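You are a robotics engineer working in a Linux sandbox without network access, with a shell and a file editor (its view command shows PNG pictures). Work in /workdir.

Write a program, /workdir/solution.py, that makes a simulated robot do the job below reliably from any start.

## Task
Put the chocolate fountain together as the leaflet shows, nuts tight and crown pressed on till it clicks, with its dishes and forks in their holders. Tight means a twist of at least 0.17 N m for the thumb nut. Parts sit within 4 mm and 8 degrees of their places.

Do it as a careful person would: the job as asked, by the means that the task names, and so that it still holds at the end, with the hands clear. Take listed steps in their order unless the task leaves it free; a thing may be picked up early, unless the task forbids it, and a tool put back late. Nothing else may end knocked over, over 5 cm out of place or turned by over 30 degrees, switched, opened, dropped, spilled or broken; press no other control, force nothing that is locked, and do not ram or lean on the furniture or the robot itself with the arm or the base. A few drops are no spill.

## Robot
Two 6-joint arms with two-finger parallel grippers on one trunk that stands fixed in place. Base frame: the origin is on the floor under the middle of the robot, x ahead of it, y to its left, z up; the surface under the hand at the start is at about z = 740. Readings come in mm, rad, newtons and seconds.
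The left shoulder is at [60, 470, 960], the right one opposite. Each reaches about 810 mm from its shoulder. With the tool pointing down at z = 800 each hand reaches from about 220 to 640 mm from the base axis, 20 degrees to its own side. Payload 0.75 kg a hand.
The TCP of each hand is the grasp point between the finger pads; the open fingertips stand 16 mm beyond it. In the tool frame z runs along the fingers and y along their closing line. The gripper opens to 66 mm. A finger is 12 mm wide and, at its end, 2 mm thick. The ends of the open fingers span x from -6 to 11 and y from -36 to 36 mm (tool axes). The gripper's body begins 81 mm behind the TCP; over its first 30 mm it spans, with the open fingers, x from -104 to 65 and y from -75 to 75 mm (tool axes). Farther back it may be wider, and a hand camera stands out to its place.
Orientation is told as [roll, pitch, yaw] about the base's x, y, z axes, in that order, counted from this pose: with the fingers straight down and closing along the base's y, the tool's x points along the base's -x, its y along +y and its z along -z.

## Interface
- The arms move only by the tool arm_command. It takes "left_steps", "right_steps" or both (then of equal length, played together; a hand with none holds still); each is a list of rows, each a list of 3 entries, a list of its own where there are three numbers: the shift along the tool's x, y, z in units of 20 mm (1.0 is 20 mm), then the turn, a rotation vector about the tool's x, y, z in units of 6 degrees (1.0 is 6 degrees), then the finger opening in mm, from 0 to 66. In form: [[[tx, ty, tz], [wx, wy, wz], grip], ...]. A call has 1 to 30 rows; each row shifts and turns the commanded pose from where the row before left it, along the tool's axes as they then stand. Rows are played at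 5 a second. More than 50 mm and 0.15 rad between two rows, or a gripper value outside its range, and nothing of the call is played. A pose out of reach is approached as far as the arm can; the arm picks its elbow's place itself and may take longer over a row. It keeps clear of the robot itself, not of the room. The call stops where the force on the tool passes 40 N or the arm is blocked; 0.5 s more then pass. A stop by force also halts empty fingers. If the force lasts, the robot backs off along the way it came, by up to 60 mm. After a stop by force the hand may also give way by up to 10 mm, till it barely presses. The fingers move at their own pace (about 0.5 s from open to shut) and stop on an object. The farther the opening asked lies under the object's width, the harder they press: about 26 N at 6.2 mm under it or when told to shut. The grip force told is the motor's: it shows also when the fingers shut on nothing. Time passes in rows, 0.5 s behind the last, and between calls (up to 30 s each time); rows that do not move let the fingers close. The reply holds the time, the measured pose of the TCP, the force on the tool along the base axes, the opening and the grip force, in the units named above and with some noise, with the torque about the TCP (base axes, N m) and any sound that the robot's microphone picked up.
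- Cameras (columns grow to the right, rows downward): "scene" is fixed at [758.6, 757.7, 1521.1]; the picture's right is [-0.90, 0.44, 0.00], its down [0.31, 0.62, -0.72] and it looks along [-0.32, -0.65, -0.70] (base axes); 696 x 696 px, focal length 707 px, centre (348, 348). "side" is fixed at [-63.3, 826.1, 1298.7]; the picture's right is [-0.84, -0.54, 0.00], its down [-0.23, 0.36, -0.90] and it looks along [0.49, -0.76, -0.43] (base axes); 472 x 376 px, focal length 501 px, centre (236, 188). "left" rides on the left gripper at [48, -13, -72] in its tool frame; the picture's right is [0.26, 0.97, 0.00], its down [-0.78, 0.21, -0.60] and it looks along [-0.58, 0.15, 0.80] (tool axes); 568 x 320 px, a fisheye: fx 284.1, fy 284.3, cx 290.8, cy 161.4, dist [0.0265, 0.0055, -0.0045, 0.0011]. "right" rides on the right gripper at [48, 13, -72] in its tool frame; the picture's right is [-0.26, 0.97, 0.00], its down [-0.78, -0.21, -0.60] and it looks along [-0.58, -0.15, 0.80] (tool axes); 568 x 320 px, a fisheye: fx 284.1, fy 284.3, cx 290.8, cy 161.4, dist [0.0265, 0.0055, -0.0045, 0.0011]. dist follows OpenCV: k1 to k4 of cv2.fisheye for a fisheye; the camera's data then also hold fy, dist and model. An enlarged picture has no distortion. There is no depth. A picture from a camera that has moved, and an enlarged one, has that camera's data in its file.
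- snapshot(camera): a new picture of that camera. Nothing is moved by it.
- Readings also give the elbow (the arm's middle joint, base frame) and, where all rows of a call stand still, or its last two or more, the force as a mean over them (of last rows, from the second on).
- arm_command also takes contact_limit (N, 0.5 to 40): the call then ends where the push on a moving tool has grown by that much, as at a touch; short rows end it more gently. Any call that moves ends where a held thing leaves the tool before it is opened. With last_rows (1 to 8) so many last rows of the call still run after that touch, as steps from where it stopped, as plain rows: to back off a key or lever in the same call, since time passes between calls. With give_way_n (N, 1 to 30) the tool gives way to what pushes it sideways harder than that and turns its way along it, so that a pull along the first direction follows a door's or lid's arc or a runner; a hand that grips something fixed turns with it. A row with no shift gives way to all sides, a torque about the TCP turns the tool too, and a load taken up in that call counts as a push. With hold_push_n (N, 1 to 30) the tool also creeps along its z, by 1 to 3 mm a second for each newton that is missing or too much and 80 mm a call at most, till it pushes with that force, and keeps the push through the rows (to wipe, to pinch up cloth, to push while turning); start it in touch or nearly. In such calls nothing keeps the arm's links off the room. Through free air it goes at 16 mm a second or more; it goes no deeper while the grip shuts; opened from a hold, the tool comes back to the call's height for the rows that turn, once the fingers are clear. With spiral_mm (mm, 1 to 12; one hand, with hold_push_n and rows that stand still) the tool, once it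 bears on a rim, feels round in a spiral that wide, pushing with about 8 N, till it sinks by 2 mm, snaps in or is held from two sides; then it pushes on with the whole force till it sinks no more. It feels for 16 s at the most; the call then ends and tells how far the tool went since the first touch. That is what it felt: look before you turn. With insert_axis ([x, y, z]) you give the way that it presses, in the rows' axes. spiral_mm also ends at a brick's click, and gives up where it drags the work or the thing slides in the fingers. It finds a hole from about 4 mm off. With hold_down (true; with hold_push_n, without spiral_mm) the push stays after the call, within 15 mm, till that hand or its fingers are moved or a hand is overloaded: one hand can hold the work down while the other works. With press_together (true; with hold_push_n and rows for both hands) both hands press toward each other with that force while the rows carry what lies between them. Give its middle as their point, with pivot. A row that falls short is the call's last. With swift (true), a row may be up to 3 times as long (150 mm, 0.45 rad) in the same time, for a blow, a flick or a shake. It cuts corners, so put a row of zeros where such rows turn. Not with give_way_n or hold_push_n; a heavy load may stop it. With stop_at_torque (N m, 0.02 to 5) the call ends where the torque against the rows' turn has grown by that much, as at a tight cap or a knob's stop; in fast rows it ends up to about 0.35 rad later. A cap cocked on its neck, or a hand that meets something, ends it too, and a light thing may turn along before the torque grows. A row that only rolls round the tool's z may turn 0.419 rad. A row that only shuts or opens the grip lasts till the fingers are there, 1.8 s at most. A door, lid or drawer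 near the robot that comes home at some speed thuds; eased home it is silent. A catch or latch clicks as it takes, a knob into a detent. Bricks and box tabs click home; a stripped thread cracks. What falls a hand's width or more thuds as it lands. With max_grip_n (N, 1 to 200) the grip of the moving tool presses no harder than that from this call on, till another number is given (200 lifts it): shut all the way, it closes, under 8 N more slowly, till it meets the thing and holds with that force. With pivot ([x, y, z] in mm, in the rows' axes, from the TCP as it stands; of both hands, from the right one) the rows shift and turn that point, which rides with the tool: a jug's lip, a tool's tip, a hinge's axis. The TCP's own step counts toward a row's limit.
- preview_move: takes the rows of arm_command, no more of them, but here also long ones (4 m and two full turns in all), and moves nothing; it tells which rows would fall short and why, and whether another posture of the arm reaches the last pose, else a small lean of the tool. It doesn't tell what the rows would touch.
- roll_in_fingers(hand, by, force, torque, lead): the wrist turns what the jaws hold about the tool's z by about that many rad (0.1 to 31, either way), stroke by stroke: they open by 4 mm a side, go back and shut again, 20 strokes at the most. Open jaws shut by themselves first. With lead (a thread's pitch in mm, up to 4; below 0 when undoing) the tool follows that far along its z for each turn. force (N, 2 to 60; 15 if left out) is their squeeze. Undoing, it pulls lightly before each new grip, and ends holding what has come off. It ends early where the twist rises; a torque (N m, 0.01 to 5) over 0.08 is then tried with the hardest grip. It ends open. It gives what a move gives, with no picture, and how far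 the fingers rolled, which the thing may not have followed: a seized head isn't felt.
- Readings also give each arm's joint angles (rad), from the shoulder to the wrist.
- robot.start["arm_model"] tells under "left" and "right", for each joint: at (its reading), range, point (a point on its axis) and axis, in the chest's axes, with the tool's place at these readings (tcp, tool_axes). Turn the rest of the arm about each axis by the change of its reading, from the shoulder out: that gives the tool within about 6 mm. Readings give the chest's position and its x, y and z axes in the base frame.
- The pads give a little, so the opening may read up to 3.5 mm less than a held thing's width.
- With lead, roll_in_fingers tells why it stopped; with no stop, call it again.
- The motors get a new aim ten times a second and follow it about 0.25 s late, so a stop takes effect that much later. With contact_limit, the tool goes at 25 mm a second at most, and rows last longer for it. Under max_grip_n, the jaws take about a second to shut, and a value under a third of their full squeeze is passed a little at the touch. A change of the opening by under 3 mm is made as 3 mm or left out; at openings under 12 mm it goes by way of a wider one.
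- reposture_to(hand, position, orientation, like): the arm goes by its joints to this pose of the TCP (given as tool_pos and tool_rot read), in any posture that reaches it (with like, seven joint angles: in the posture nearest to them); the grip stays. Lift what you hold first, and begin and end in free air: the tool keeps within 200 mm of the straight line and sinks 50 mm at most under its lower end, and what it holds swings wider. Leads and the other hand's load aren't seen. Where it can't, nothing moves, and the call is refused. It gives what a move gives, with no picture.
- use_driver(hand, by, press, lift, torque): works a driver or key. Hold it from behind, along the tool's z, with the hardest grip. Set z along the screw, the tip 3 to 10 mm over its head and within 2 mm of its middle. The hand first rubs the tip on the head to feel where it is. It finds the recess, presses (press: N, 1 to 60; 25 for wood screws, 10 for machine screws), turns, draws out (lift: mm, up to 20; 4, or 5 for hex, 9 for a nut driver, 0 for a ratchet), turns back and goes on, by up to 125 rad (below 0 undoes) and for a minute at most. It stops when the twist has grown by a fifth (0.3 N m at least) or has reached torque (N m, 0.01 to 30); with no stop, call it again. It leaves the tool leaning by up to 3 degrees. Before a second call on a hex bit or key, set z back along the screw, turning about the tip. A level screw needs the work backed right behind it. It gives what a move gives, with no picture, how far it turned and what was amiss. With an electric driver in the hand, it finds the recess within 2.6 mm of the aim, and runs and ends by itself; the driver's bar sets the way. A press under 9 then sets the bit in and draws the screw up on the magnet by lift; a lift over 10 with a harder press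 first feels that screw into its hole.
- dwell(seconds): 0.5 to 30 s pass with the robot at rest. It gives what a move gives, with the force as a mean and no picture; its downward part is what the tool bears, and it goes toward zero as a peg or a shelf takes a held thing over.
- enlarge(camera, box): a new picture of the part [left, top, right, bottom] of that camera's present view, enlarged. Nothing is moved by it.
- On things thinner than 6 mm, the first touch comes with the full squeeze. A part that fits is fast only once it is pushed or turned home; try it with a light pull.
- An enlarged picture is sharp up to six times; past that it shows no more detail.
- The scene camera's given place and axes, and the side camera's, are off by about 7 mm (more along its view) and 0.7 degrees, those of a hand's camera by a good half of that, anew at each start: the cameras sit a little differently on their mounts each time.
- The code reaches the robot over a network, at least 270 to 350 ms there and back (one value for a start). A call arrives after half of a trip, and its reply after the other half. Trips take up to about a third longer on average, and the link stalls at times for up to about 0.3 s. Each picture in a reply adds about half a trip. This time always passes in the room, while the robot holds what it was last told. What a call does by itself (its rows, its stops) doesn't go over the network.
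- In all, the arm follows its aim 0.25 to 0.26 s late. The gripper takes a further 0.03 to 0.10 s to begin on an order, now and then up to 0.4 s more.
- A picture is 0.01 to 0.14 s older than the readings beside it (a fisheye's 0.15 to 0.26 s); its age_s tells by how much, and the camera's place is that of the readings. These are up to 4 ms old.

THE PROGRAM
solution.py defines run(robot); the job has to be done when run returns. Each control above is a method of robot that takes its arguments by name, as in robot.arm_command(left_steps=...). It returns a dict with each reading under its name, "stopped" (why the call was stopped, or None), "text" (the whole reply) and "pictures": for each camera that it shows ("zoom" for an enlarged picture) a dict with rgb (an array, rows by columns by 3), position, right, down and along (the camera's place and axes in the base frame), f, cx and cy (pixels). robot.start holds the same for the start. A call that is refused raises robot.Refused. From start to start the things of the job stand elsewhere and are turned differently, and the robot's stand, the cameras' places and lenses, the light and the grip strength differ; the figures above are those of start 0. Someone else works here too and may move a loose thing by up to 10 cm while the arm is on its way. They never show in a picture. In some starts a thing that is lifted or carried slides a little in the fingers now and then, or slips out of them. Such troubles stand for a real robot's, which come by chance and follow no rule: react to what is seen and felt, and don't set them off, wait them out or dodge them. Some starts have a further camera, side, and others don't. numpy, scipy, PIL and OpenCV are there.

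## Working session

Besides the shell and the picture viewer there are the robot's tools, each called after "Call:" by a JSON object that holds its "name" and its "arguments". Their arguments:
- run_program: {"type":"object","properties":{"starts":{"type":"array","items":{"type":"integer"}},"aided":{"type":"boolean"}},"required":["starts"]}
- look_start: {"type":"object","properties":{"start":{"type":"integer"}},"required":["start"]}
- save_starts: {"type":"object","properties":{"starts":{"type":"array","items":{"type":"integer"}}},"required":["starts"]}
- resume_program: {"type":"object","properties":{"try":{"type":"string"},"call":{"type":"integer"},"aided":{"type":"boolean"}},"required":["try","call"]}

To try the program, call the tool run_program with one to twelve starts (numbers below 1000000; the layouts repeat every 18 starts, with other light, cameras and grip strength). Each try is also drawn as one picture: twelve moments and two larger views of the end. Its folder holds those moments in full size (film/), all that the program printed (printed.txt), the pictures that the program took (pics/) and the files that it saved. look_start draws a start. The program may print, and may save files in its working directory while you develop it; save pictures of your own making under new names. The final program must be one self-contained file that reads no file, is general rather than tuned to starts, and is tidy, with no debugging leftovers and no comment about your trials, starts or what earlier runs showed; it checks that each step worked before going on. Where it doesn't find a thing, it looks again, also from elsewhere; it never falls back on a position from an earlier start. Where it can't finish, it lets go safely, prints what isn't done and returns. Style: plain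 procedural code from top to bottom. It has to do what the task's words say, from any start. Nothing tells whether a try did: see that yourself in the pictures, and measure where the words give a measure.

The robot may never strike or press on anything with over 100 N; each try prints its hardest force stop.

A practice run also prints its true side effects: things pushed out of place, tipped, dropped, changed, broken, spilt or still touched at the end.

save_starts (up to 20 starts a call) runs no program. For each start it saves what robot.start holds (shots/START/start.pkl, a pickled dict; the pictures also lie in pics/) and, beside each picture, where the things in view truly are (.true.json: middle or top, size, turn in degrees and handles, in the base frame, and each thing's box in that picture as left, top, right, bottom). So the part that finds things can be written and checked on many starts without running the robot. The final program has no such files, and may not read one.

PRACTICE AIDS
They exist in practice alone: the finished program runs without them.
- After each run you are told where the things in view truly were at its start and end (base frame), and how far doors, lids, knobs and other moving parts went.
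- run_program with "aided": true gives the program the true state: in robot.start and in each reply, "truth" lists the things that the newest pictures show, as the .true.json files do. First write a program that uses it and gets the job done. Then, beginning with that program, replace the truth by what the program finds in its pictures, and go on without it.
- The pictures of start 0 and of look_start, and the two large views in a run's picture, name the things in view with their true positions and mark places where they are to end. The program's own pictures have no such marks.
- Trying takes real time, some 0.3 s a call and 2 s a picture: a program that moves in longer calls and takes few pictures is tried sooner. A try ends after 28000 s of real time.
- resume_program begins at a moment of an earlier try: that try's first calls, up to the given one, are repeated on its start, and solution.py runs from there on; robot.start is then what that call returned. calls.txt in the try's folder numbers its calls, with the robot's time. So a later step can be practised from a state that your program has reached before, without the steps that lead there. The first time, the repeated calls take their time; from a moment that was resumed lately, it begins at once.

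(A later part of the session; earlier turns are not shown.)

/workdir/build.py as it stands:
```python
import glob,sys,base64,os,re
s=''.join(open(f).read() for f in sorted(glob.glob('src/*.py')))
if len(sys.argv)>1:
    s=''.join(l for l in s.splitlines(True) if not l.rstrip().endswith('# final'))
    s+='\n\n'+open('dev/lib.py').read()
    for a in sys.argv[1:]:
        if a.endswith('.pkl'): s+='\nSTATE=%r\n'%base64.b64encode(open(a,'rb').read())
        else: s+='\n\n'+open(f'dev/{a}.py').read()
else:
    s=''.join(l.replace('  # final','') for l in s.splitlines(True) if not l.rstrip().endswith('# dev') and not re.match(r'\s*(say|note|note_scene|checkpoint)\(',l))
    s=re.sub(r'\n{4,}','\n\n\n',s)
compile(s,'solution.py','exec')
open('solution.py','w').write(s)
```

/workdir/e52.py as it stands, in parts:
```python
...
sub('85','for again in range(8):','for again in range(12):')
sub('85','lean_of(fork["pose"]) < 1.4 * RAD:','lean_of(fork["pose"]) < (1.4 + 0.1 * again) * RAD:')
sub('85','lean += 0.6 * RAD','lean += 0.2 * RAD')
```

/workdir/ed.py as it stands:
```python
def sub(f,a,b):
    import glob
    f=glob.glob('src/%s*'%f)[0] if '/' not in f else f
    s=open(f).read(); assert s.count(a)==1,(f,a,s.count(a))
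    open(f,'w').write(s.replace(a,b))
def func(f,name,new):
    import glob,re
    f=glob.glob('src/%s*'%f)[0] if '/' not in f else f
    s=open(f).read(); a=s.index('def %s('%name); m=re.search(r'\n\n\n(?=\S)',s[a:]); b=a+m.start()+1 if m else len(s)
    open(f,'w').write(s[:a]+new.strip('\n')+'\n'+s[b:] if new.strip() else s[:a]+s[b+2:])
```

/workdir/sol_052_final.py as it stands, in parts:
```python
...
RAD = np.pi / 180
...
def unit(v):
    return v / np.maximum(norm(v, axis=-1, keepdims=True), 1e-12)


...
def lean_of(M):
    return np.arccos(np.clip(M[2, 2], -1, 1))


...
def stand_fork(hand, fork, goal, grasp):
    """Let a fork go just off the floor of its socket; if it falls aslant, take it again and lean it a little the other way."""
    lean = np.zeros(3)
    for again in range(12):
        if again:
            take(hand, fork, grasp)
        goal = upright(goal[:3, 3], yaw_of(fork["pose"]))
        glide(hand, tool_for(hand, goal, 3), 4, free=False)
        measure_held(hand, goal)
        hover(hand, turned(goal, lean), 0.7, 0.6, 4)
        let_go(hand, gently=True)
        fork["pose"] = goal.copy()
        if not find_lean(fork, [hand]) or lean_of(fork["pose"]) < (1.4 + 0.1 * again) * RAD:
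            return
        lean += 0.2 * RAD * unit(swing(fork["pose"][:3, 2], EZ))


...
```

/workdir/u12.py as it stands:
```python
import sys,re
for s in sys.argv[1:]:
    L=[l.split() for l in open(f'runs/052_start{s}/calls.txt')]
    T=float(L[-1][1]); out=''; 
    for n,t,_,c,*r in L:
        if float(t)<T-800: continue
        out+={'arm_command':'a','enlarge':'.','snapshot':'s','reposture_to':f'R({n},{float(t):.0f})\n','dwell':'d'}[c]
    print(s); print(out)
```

View /workdir/m052.png

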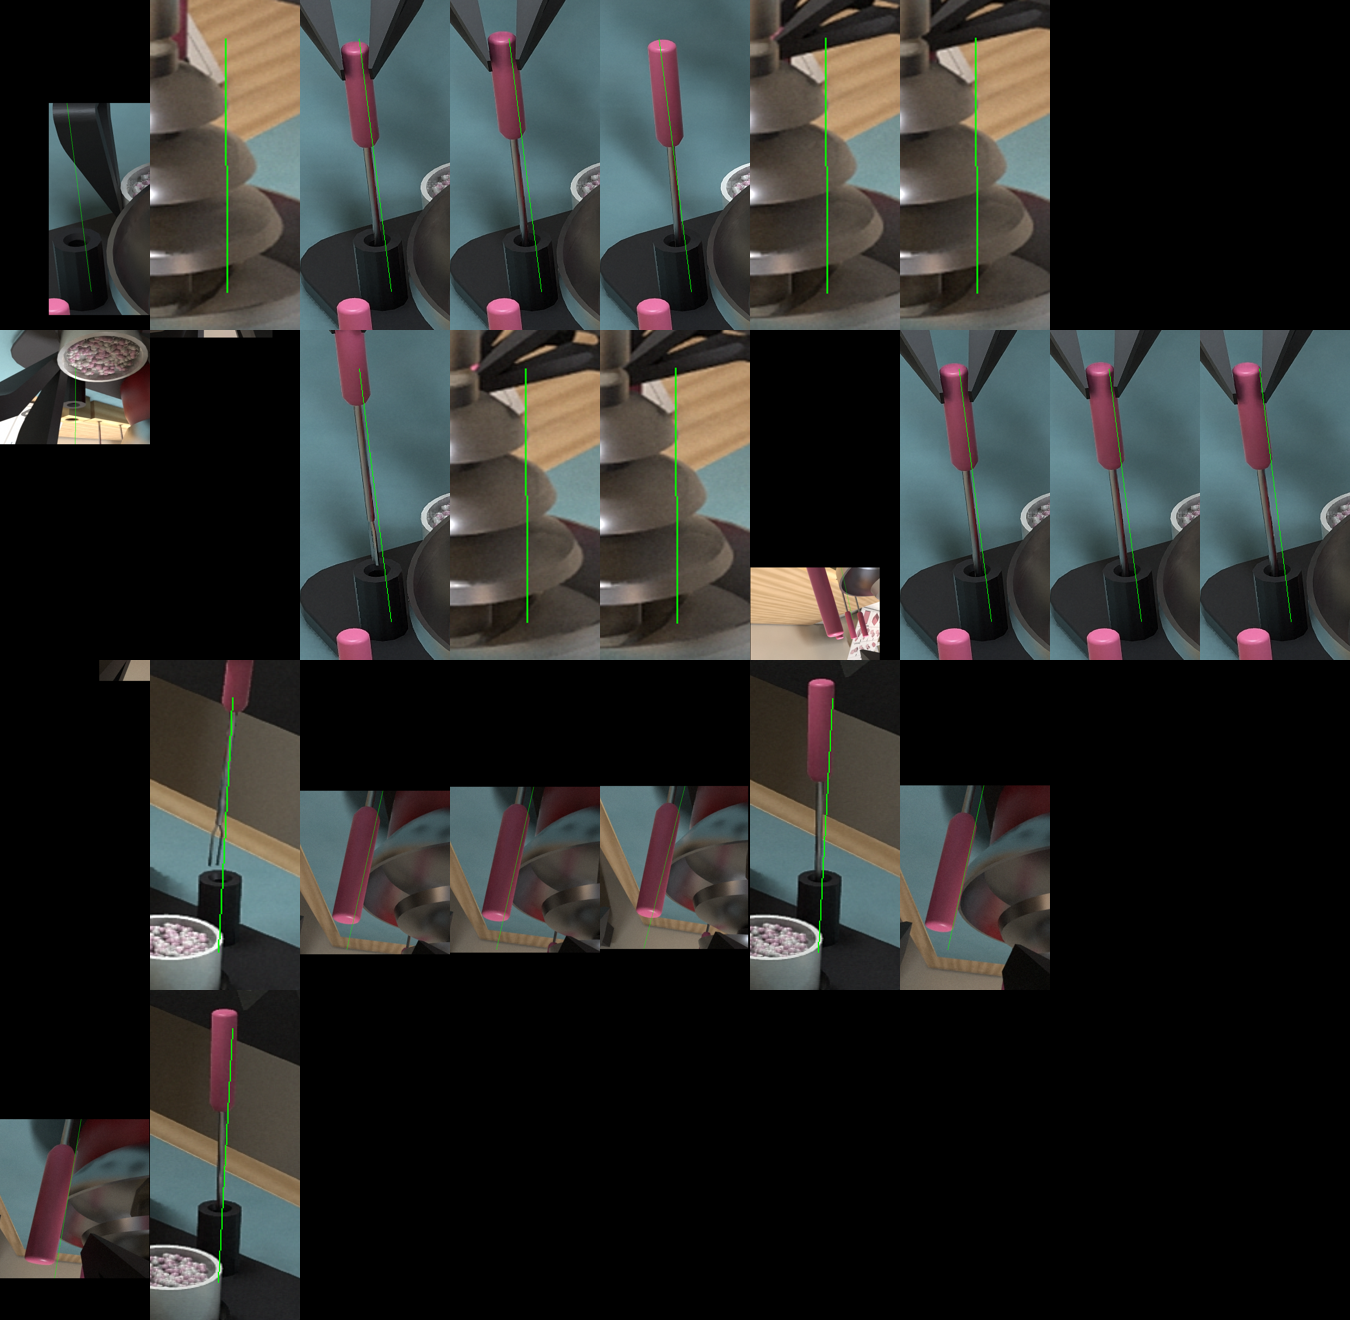

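```bash
cd /workdir && sed -i 's/T-800/T-8000/' u12.py && python3 u12.py 228 | cut -c1-420 | sed -E 's/(a{5,}\.)(a{5,}\.){3,}/<strokes>/g'; ls runs/052_start228/film
```

```text
228
R(1,2)
R(2,5)
s...a..a..a..a..aR(20,45)
a..a..a..a..aR(34,80)
.....a.a.a.aaaaa.a....aa...aaa...aa...aR(74,155)
..a.a.a.aaaa.a....aa...aaaaa...aa...aR(112,226)
..a.a.a.aaaa.a....aa...aaaaa...aa...aa.<strokes>aaaR(358,715)
........a.a.a.aaaa.a....aa...aaaaa...aa...aa.<strokes>aaR(649,1355)
..........aa.a.aaaaaaaaa.a....aa...aaaaaa...aa...aR(700,1444)
..a.a.aaaaaa.aa....aa...aaaaa...aa...aR(739,1518)
..a.a.aaaaaa.a....aa...aaa...aa...aR(775,1583)
..a.a.aaaa.a....aa...aaaaaaa...aa...aR(813,1654)
..a.a.aaaaaaa.aa....aa...aaaaa...aa...aaaaaaaaaR(861,1743)
..a.a.aaaaaa.a....aa...aa...aa...aR(896,1808)
..a.a.aaaa.a....aa...aaaaa...aa...aR(932,1871)
......aa.a.aaaaaaa...a.a......aa.....aaa......a......a...a......aa.....aa......a......a...a......aa.....aaaa.........a......a....aaaaR(1066,2077)
..a...aR(1074,2093)
..a.a.aaaaaaa...a......a.....aaaaa.....a.....aaaaaaa......aR(1134,2181)
......a.a.aaaaaaaa...aa......aa.....aaaaa.....a.....aaaaaaaaa......aaR(1204,2293)
......a.a.aaaaa...aa......aa.....aaa.....a.....aaaaaaaaa...a.a.aaaa.....aaaaaaaa...a.a.aaaaa.....aaaaaaaaa...a.a.aaaaaa.....aaaaaaaaa...a.a.aaaaaa.....aaaaaa......aR(1369,2534)
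....a.a.aaaaa...a......aa.....aa.....a.....aaaaaaa......aR(1427,2615)

00_0s.png
01_57s.png
02_145s.png
03_234s.png
04_365s.png
05_695s.png
06_862s.png
07_1182s.png
08_1456s.png
09_1790s.png
10_2442s.png
11_2616s.png
```

```bash
cd /workdir && cat > u14.py <<'EOF'
import sys,json,glob,os,numpy as np
from PIL import Image, ImageDraw
s,lo,hi=map(int,sys.argv[1:4])
F=sorted(glob.glob(f'runs/052_start{s}/pics/*.json'),key=lambda f:int(os.path.basename(f).split('_')[0]))
print(len(F),os.path.basename(F[-1]))
out=[]
for f in F:
    n=int(os.path.basename(f).split('_')[0]); c=json.load(open(f))
    if lo<=n<=hi and c['position'][2]>1450:
        im=Image.open(f[:-5]+'.png').convert('RGB'); im.thumbnail((220,300)); ImageDraw.Draw(im).text((2,2),str(n),fill=(255,255,0)); out.append(im)
out=out[::max(1,len(out)//24)][:28]; print(len(out))
M=Image.new('RGB',(220*7,300*((len(out)+6)//7)))
for i,im in enumerate(out): M.paste(im,(220*(i%7),300*(i//7)))
M.save('m052b.png')
EOF
python3 u14.py 228 950 1085; sed -n 1035,1075p runs/052_start228/calls.txt | tr '\n' ';'
```

```text
569 1497_zoom.json
28
1035 2010.2 s enlarge;1036 2010.8 s enlarge;1037 2013.2 s arm_command;1038 2014.9 s arm_command;1039 2017.5 s arm_command;1040 2020.8 s arm_command;1041 2021.2 s enlarge;1042 2021.9 s enlarge;1043 2022.7 s enlarge;1044 2023.3 s enlarge;1045 2023.9 s enlarge;1046 2024.9 s enlarge;1047 2026.0 s enlarge;1048 2026.7 s enlarge;1049 2027.3 s enlarge;1050 2034.0 s arm_command;1051 2034.5 s enlarge;1052 2035.2 s enlarge;1053 2036.0 s enlarge;1054 2036.7 s enlarge;1055 2037.3 s enlarge;1056 2038.4 s enlarge;1057 2042.8 s arm_command;1058 2044.3 s enlarge;1059 2044.9 s enlarge;1060 2053.5 s enlarge;1061 2054.2 s enlarge;1062 2064.2 s arm_command;1063 2065.3 s arm_command;1064 2068.6 s arm_command;1065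 2075.4 s arm_command;1066 2076.6 s reposture_to;1067 2077.0 s enlarge;1068 2077.6 s enlarge;1069 2083.8 s arm_command;1070 2084.2 s enlarge;1071 2084.9 s enlarge;1072 2085.5 s enlarge;1073 2091.8 s arm_command;1074 2092.9 s reposture_to;1075 2093.3 s enlarge;
```

View /workdir/m052b.png

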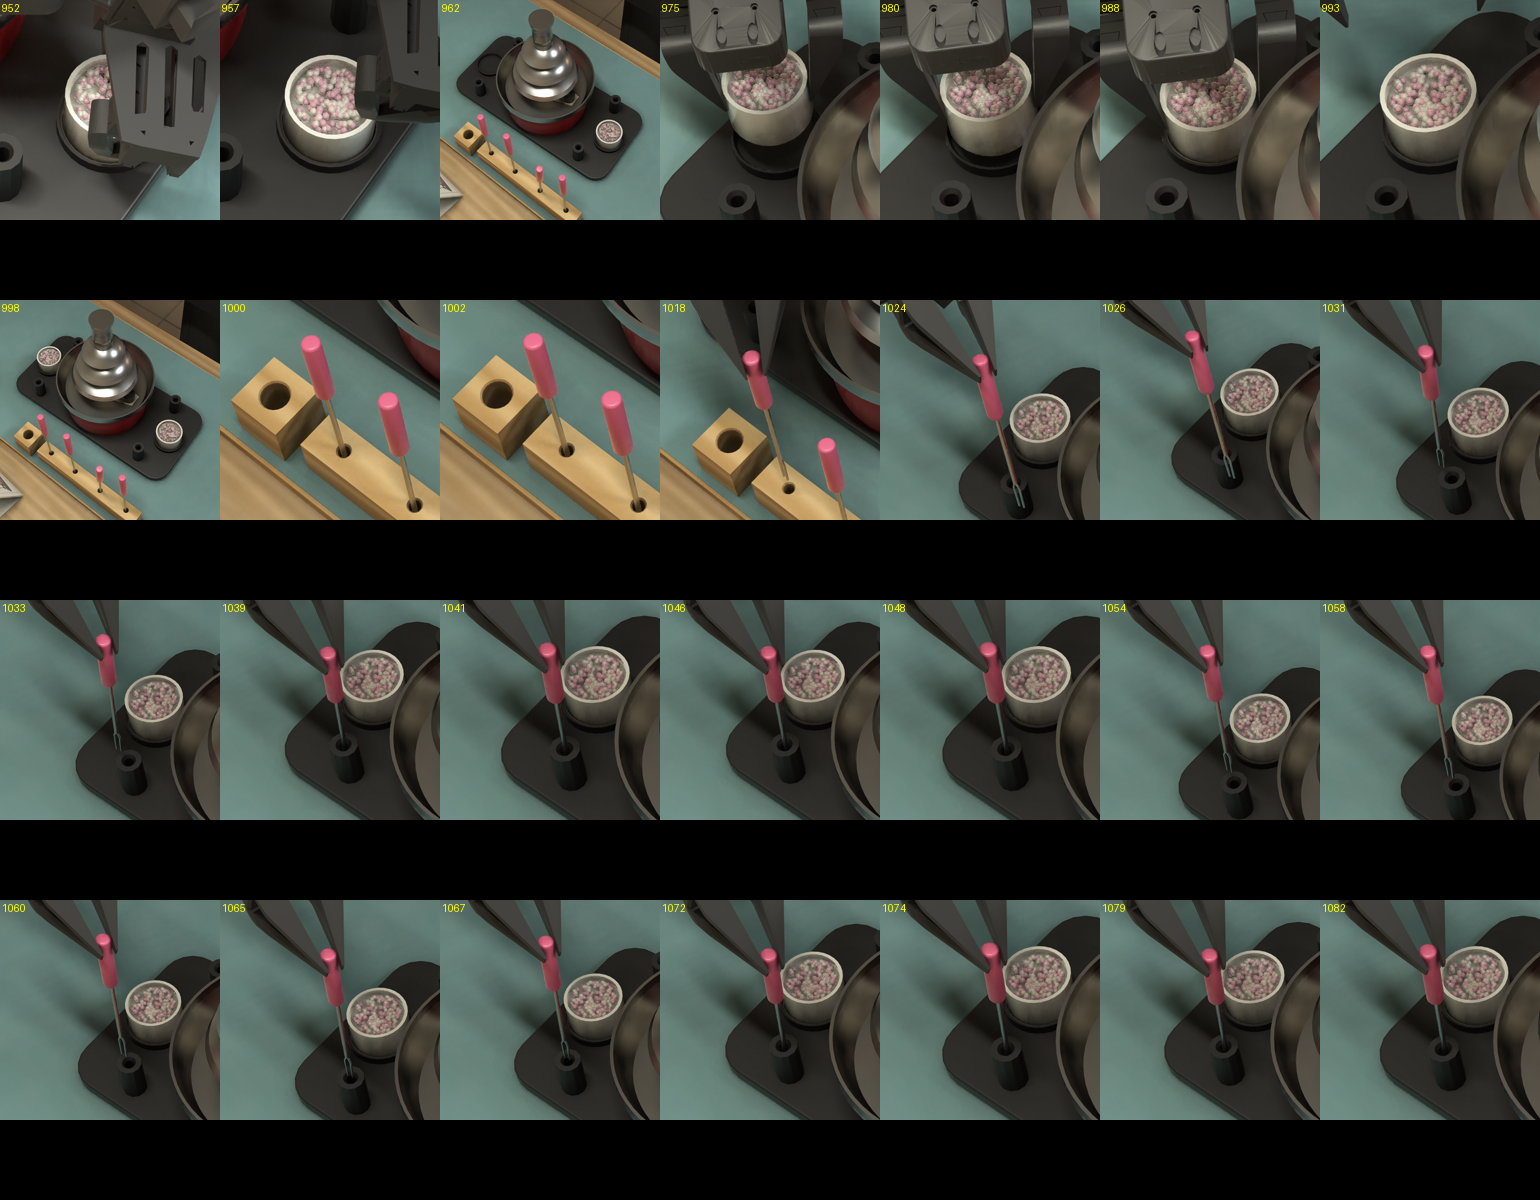

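```bash
cd /workdir && python3 u14.py 228 1085 1160
```

```text
569 1497_zoom.json
16
```

View /workdir/m052b.png

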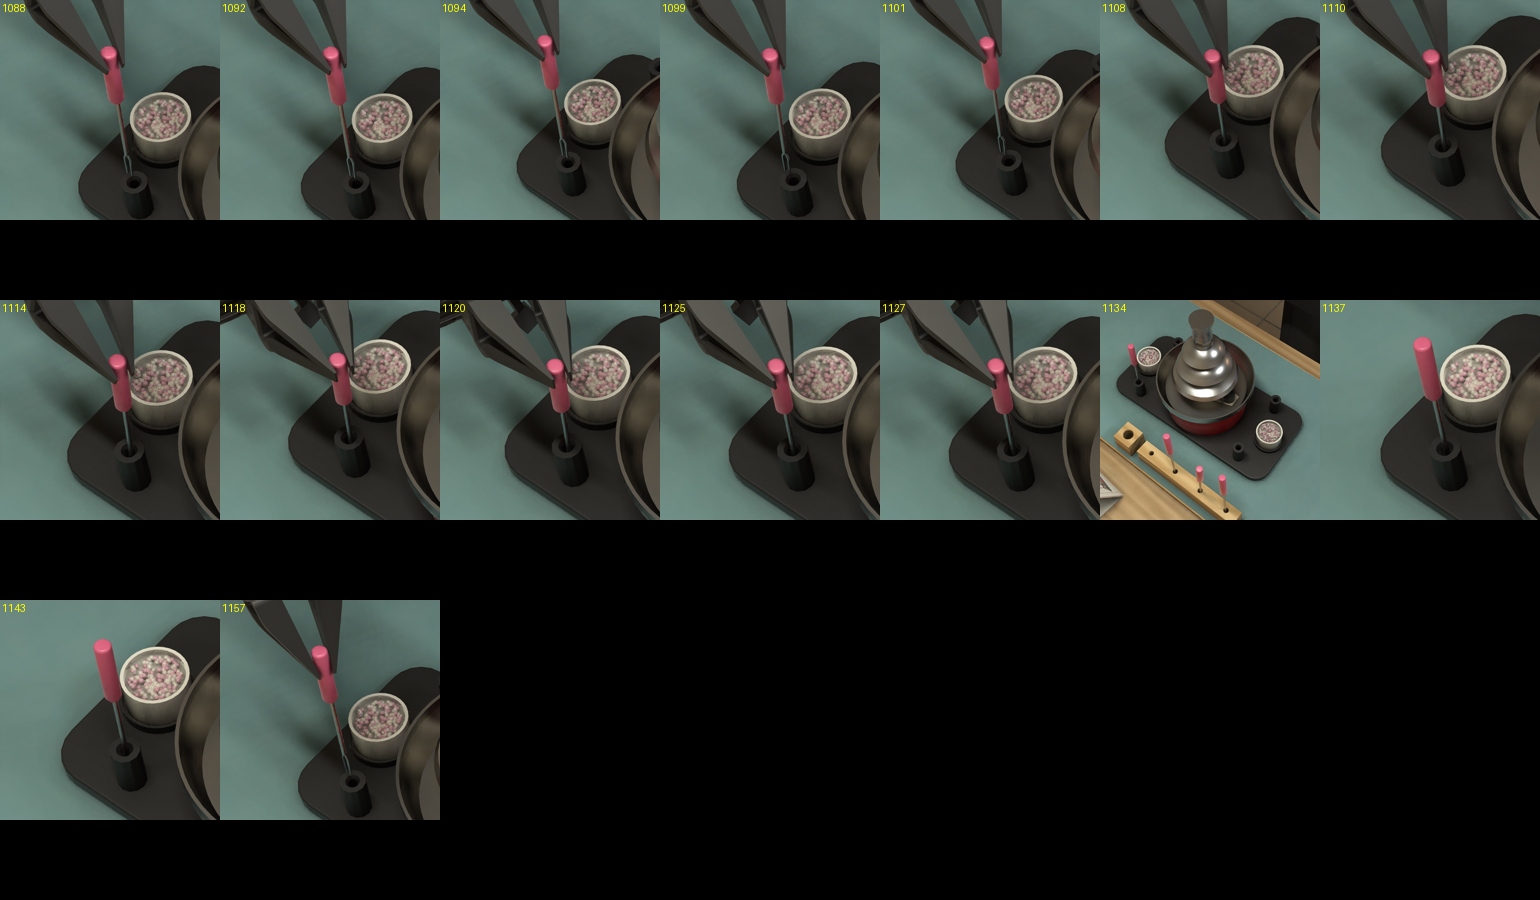

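```bash
cd /workdir && cat > e53.py <<'EOF'
from ed import *
sub('85','for again in range(12):','for again in range(24):')
sub('85','lean_of(fork["pose"]) < (1.4 + 0.1 * again) * RAD:','lean_of(fork["pose"]) < 1.4 * RAD:')
sub('85','lean += 0.2 * RAD * unit(','lean = 0.85 * lean + 0.2 * RAD * unit(')
EOF
python3 e53.py && python3 build.py && cp solution.py sol_053_final.py && rm -rf src_053 && cp -r src src_053 && diff sol_052_final.py solution.py
```

```text
2001c2001
<     for again in range(12):
---
>     for again in range(24):
2010c2010
<         if not find_lean(fork, [hand]) or lean_of(fork["pose"]) < (1.4 + 0.1 * again) * RAD:
---
>         if not find_lean(fork, [hand]) or lean_of(fork["pose"]) < 1.4 * RAD:
2012c2012
<         lean += 0.2 * RAD * unit(swing(fork["pose"][:3, 2], EZ))
---
>         lean = 0.85 * lean + 0.2 * RAD * unit(swing(fork["pose"][:3, 2], EZ))
```

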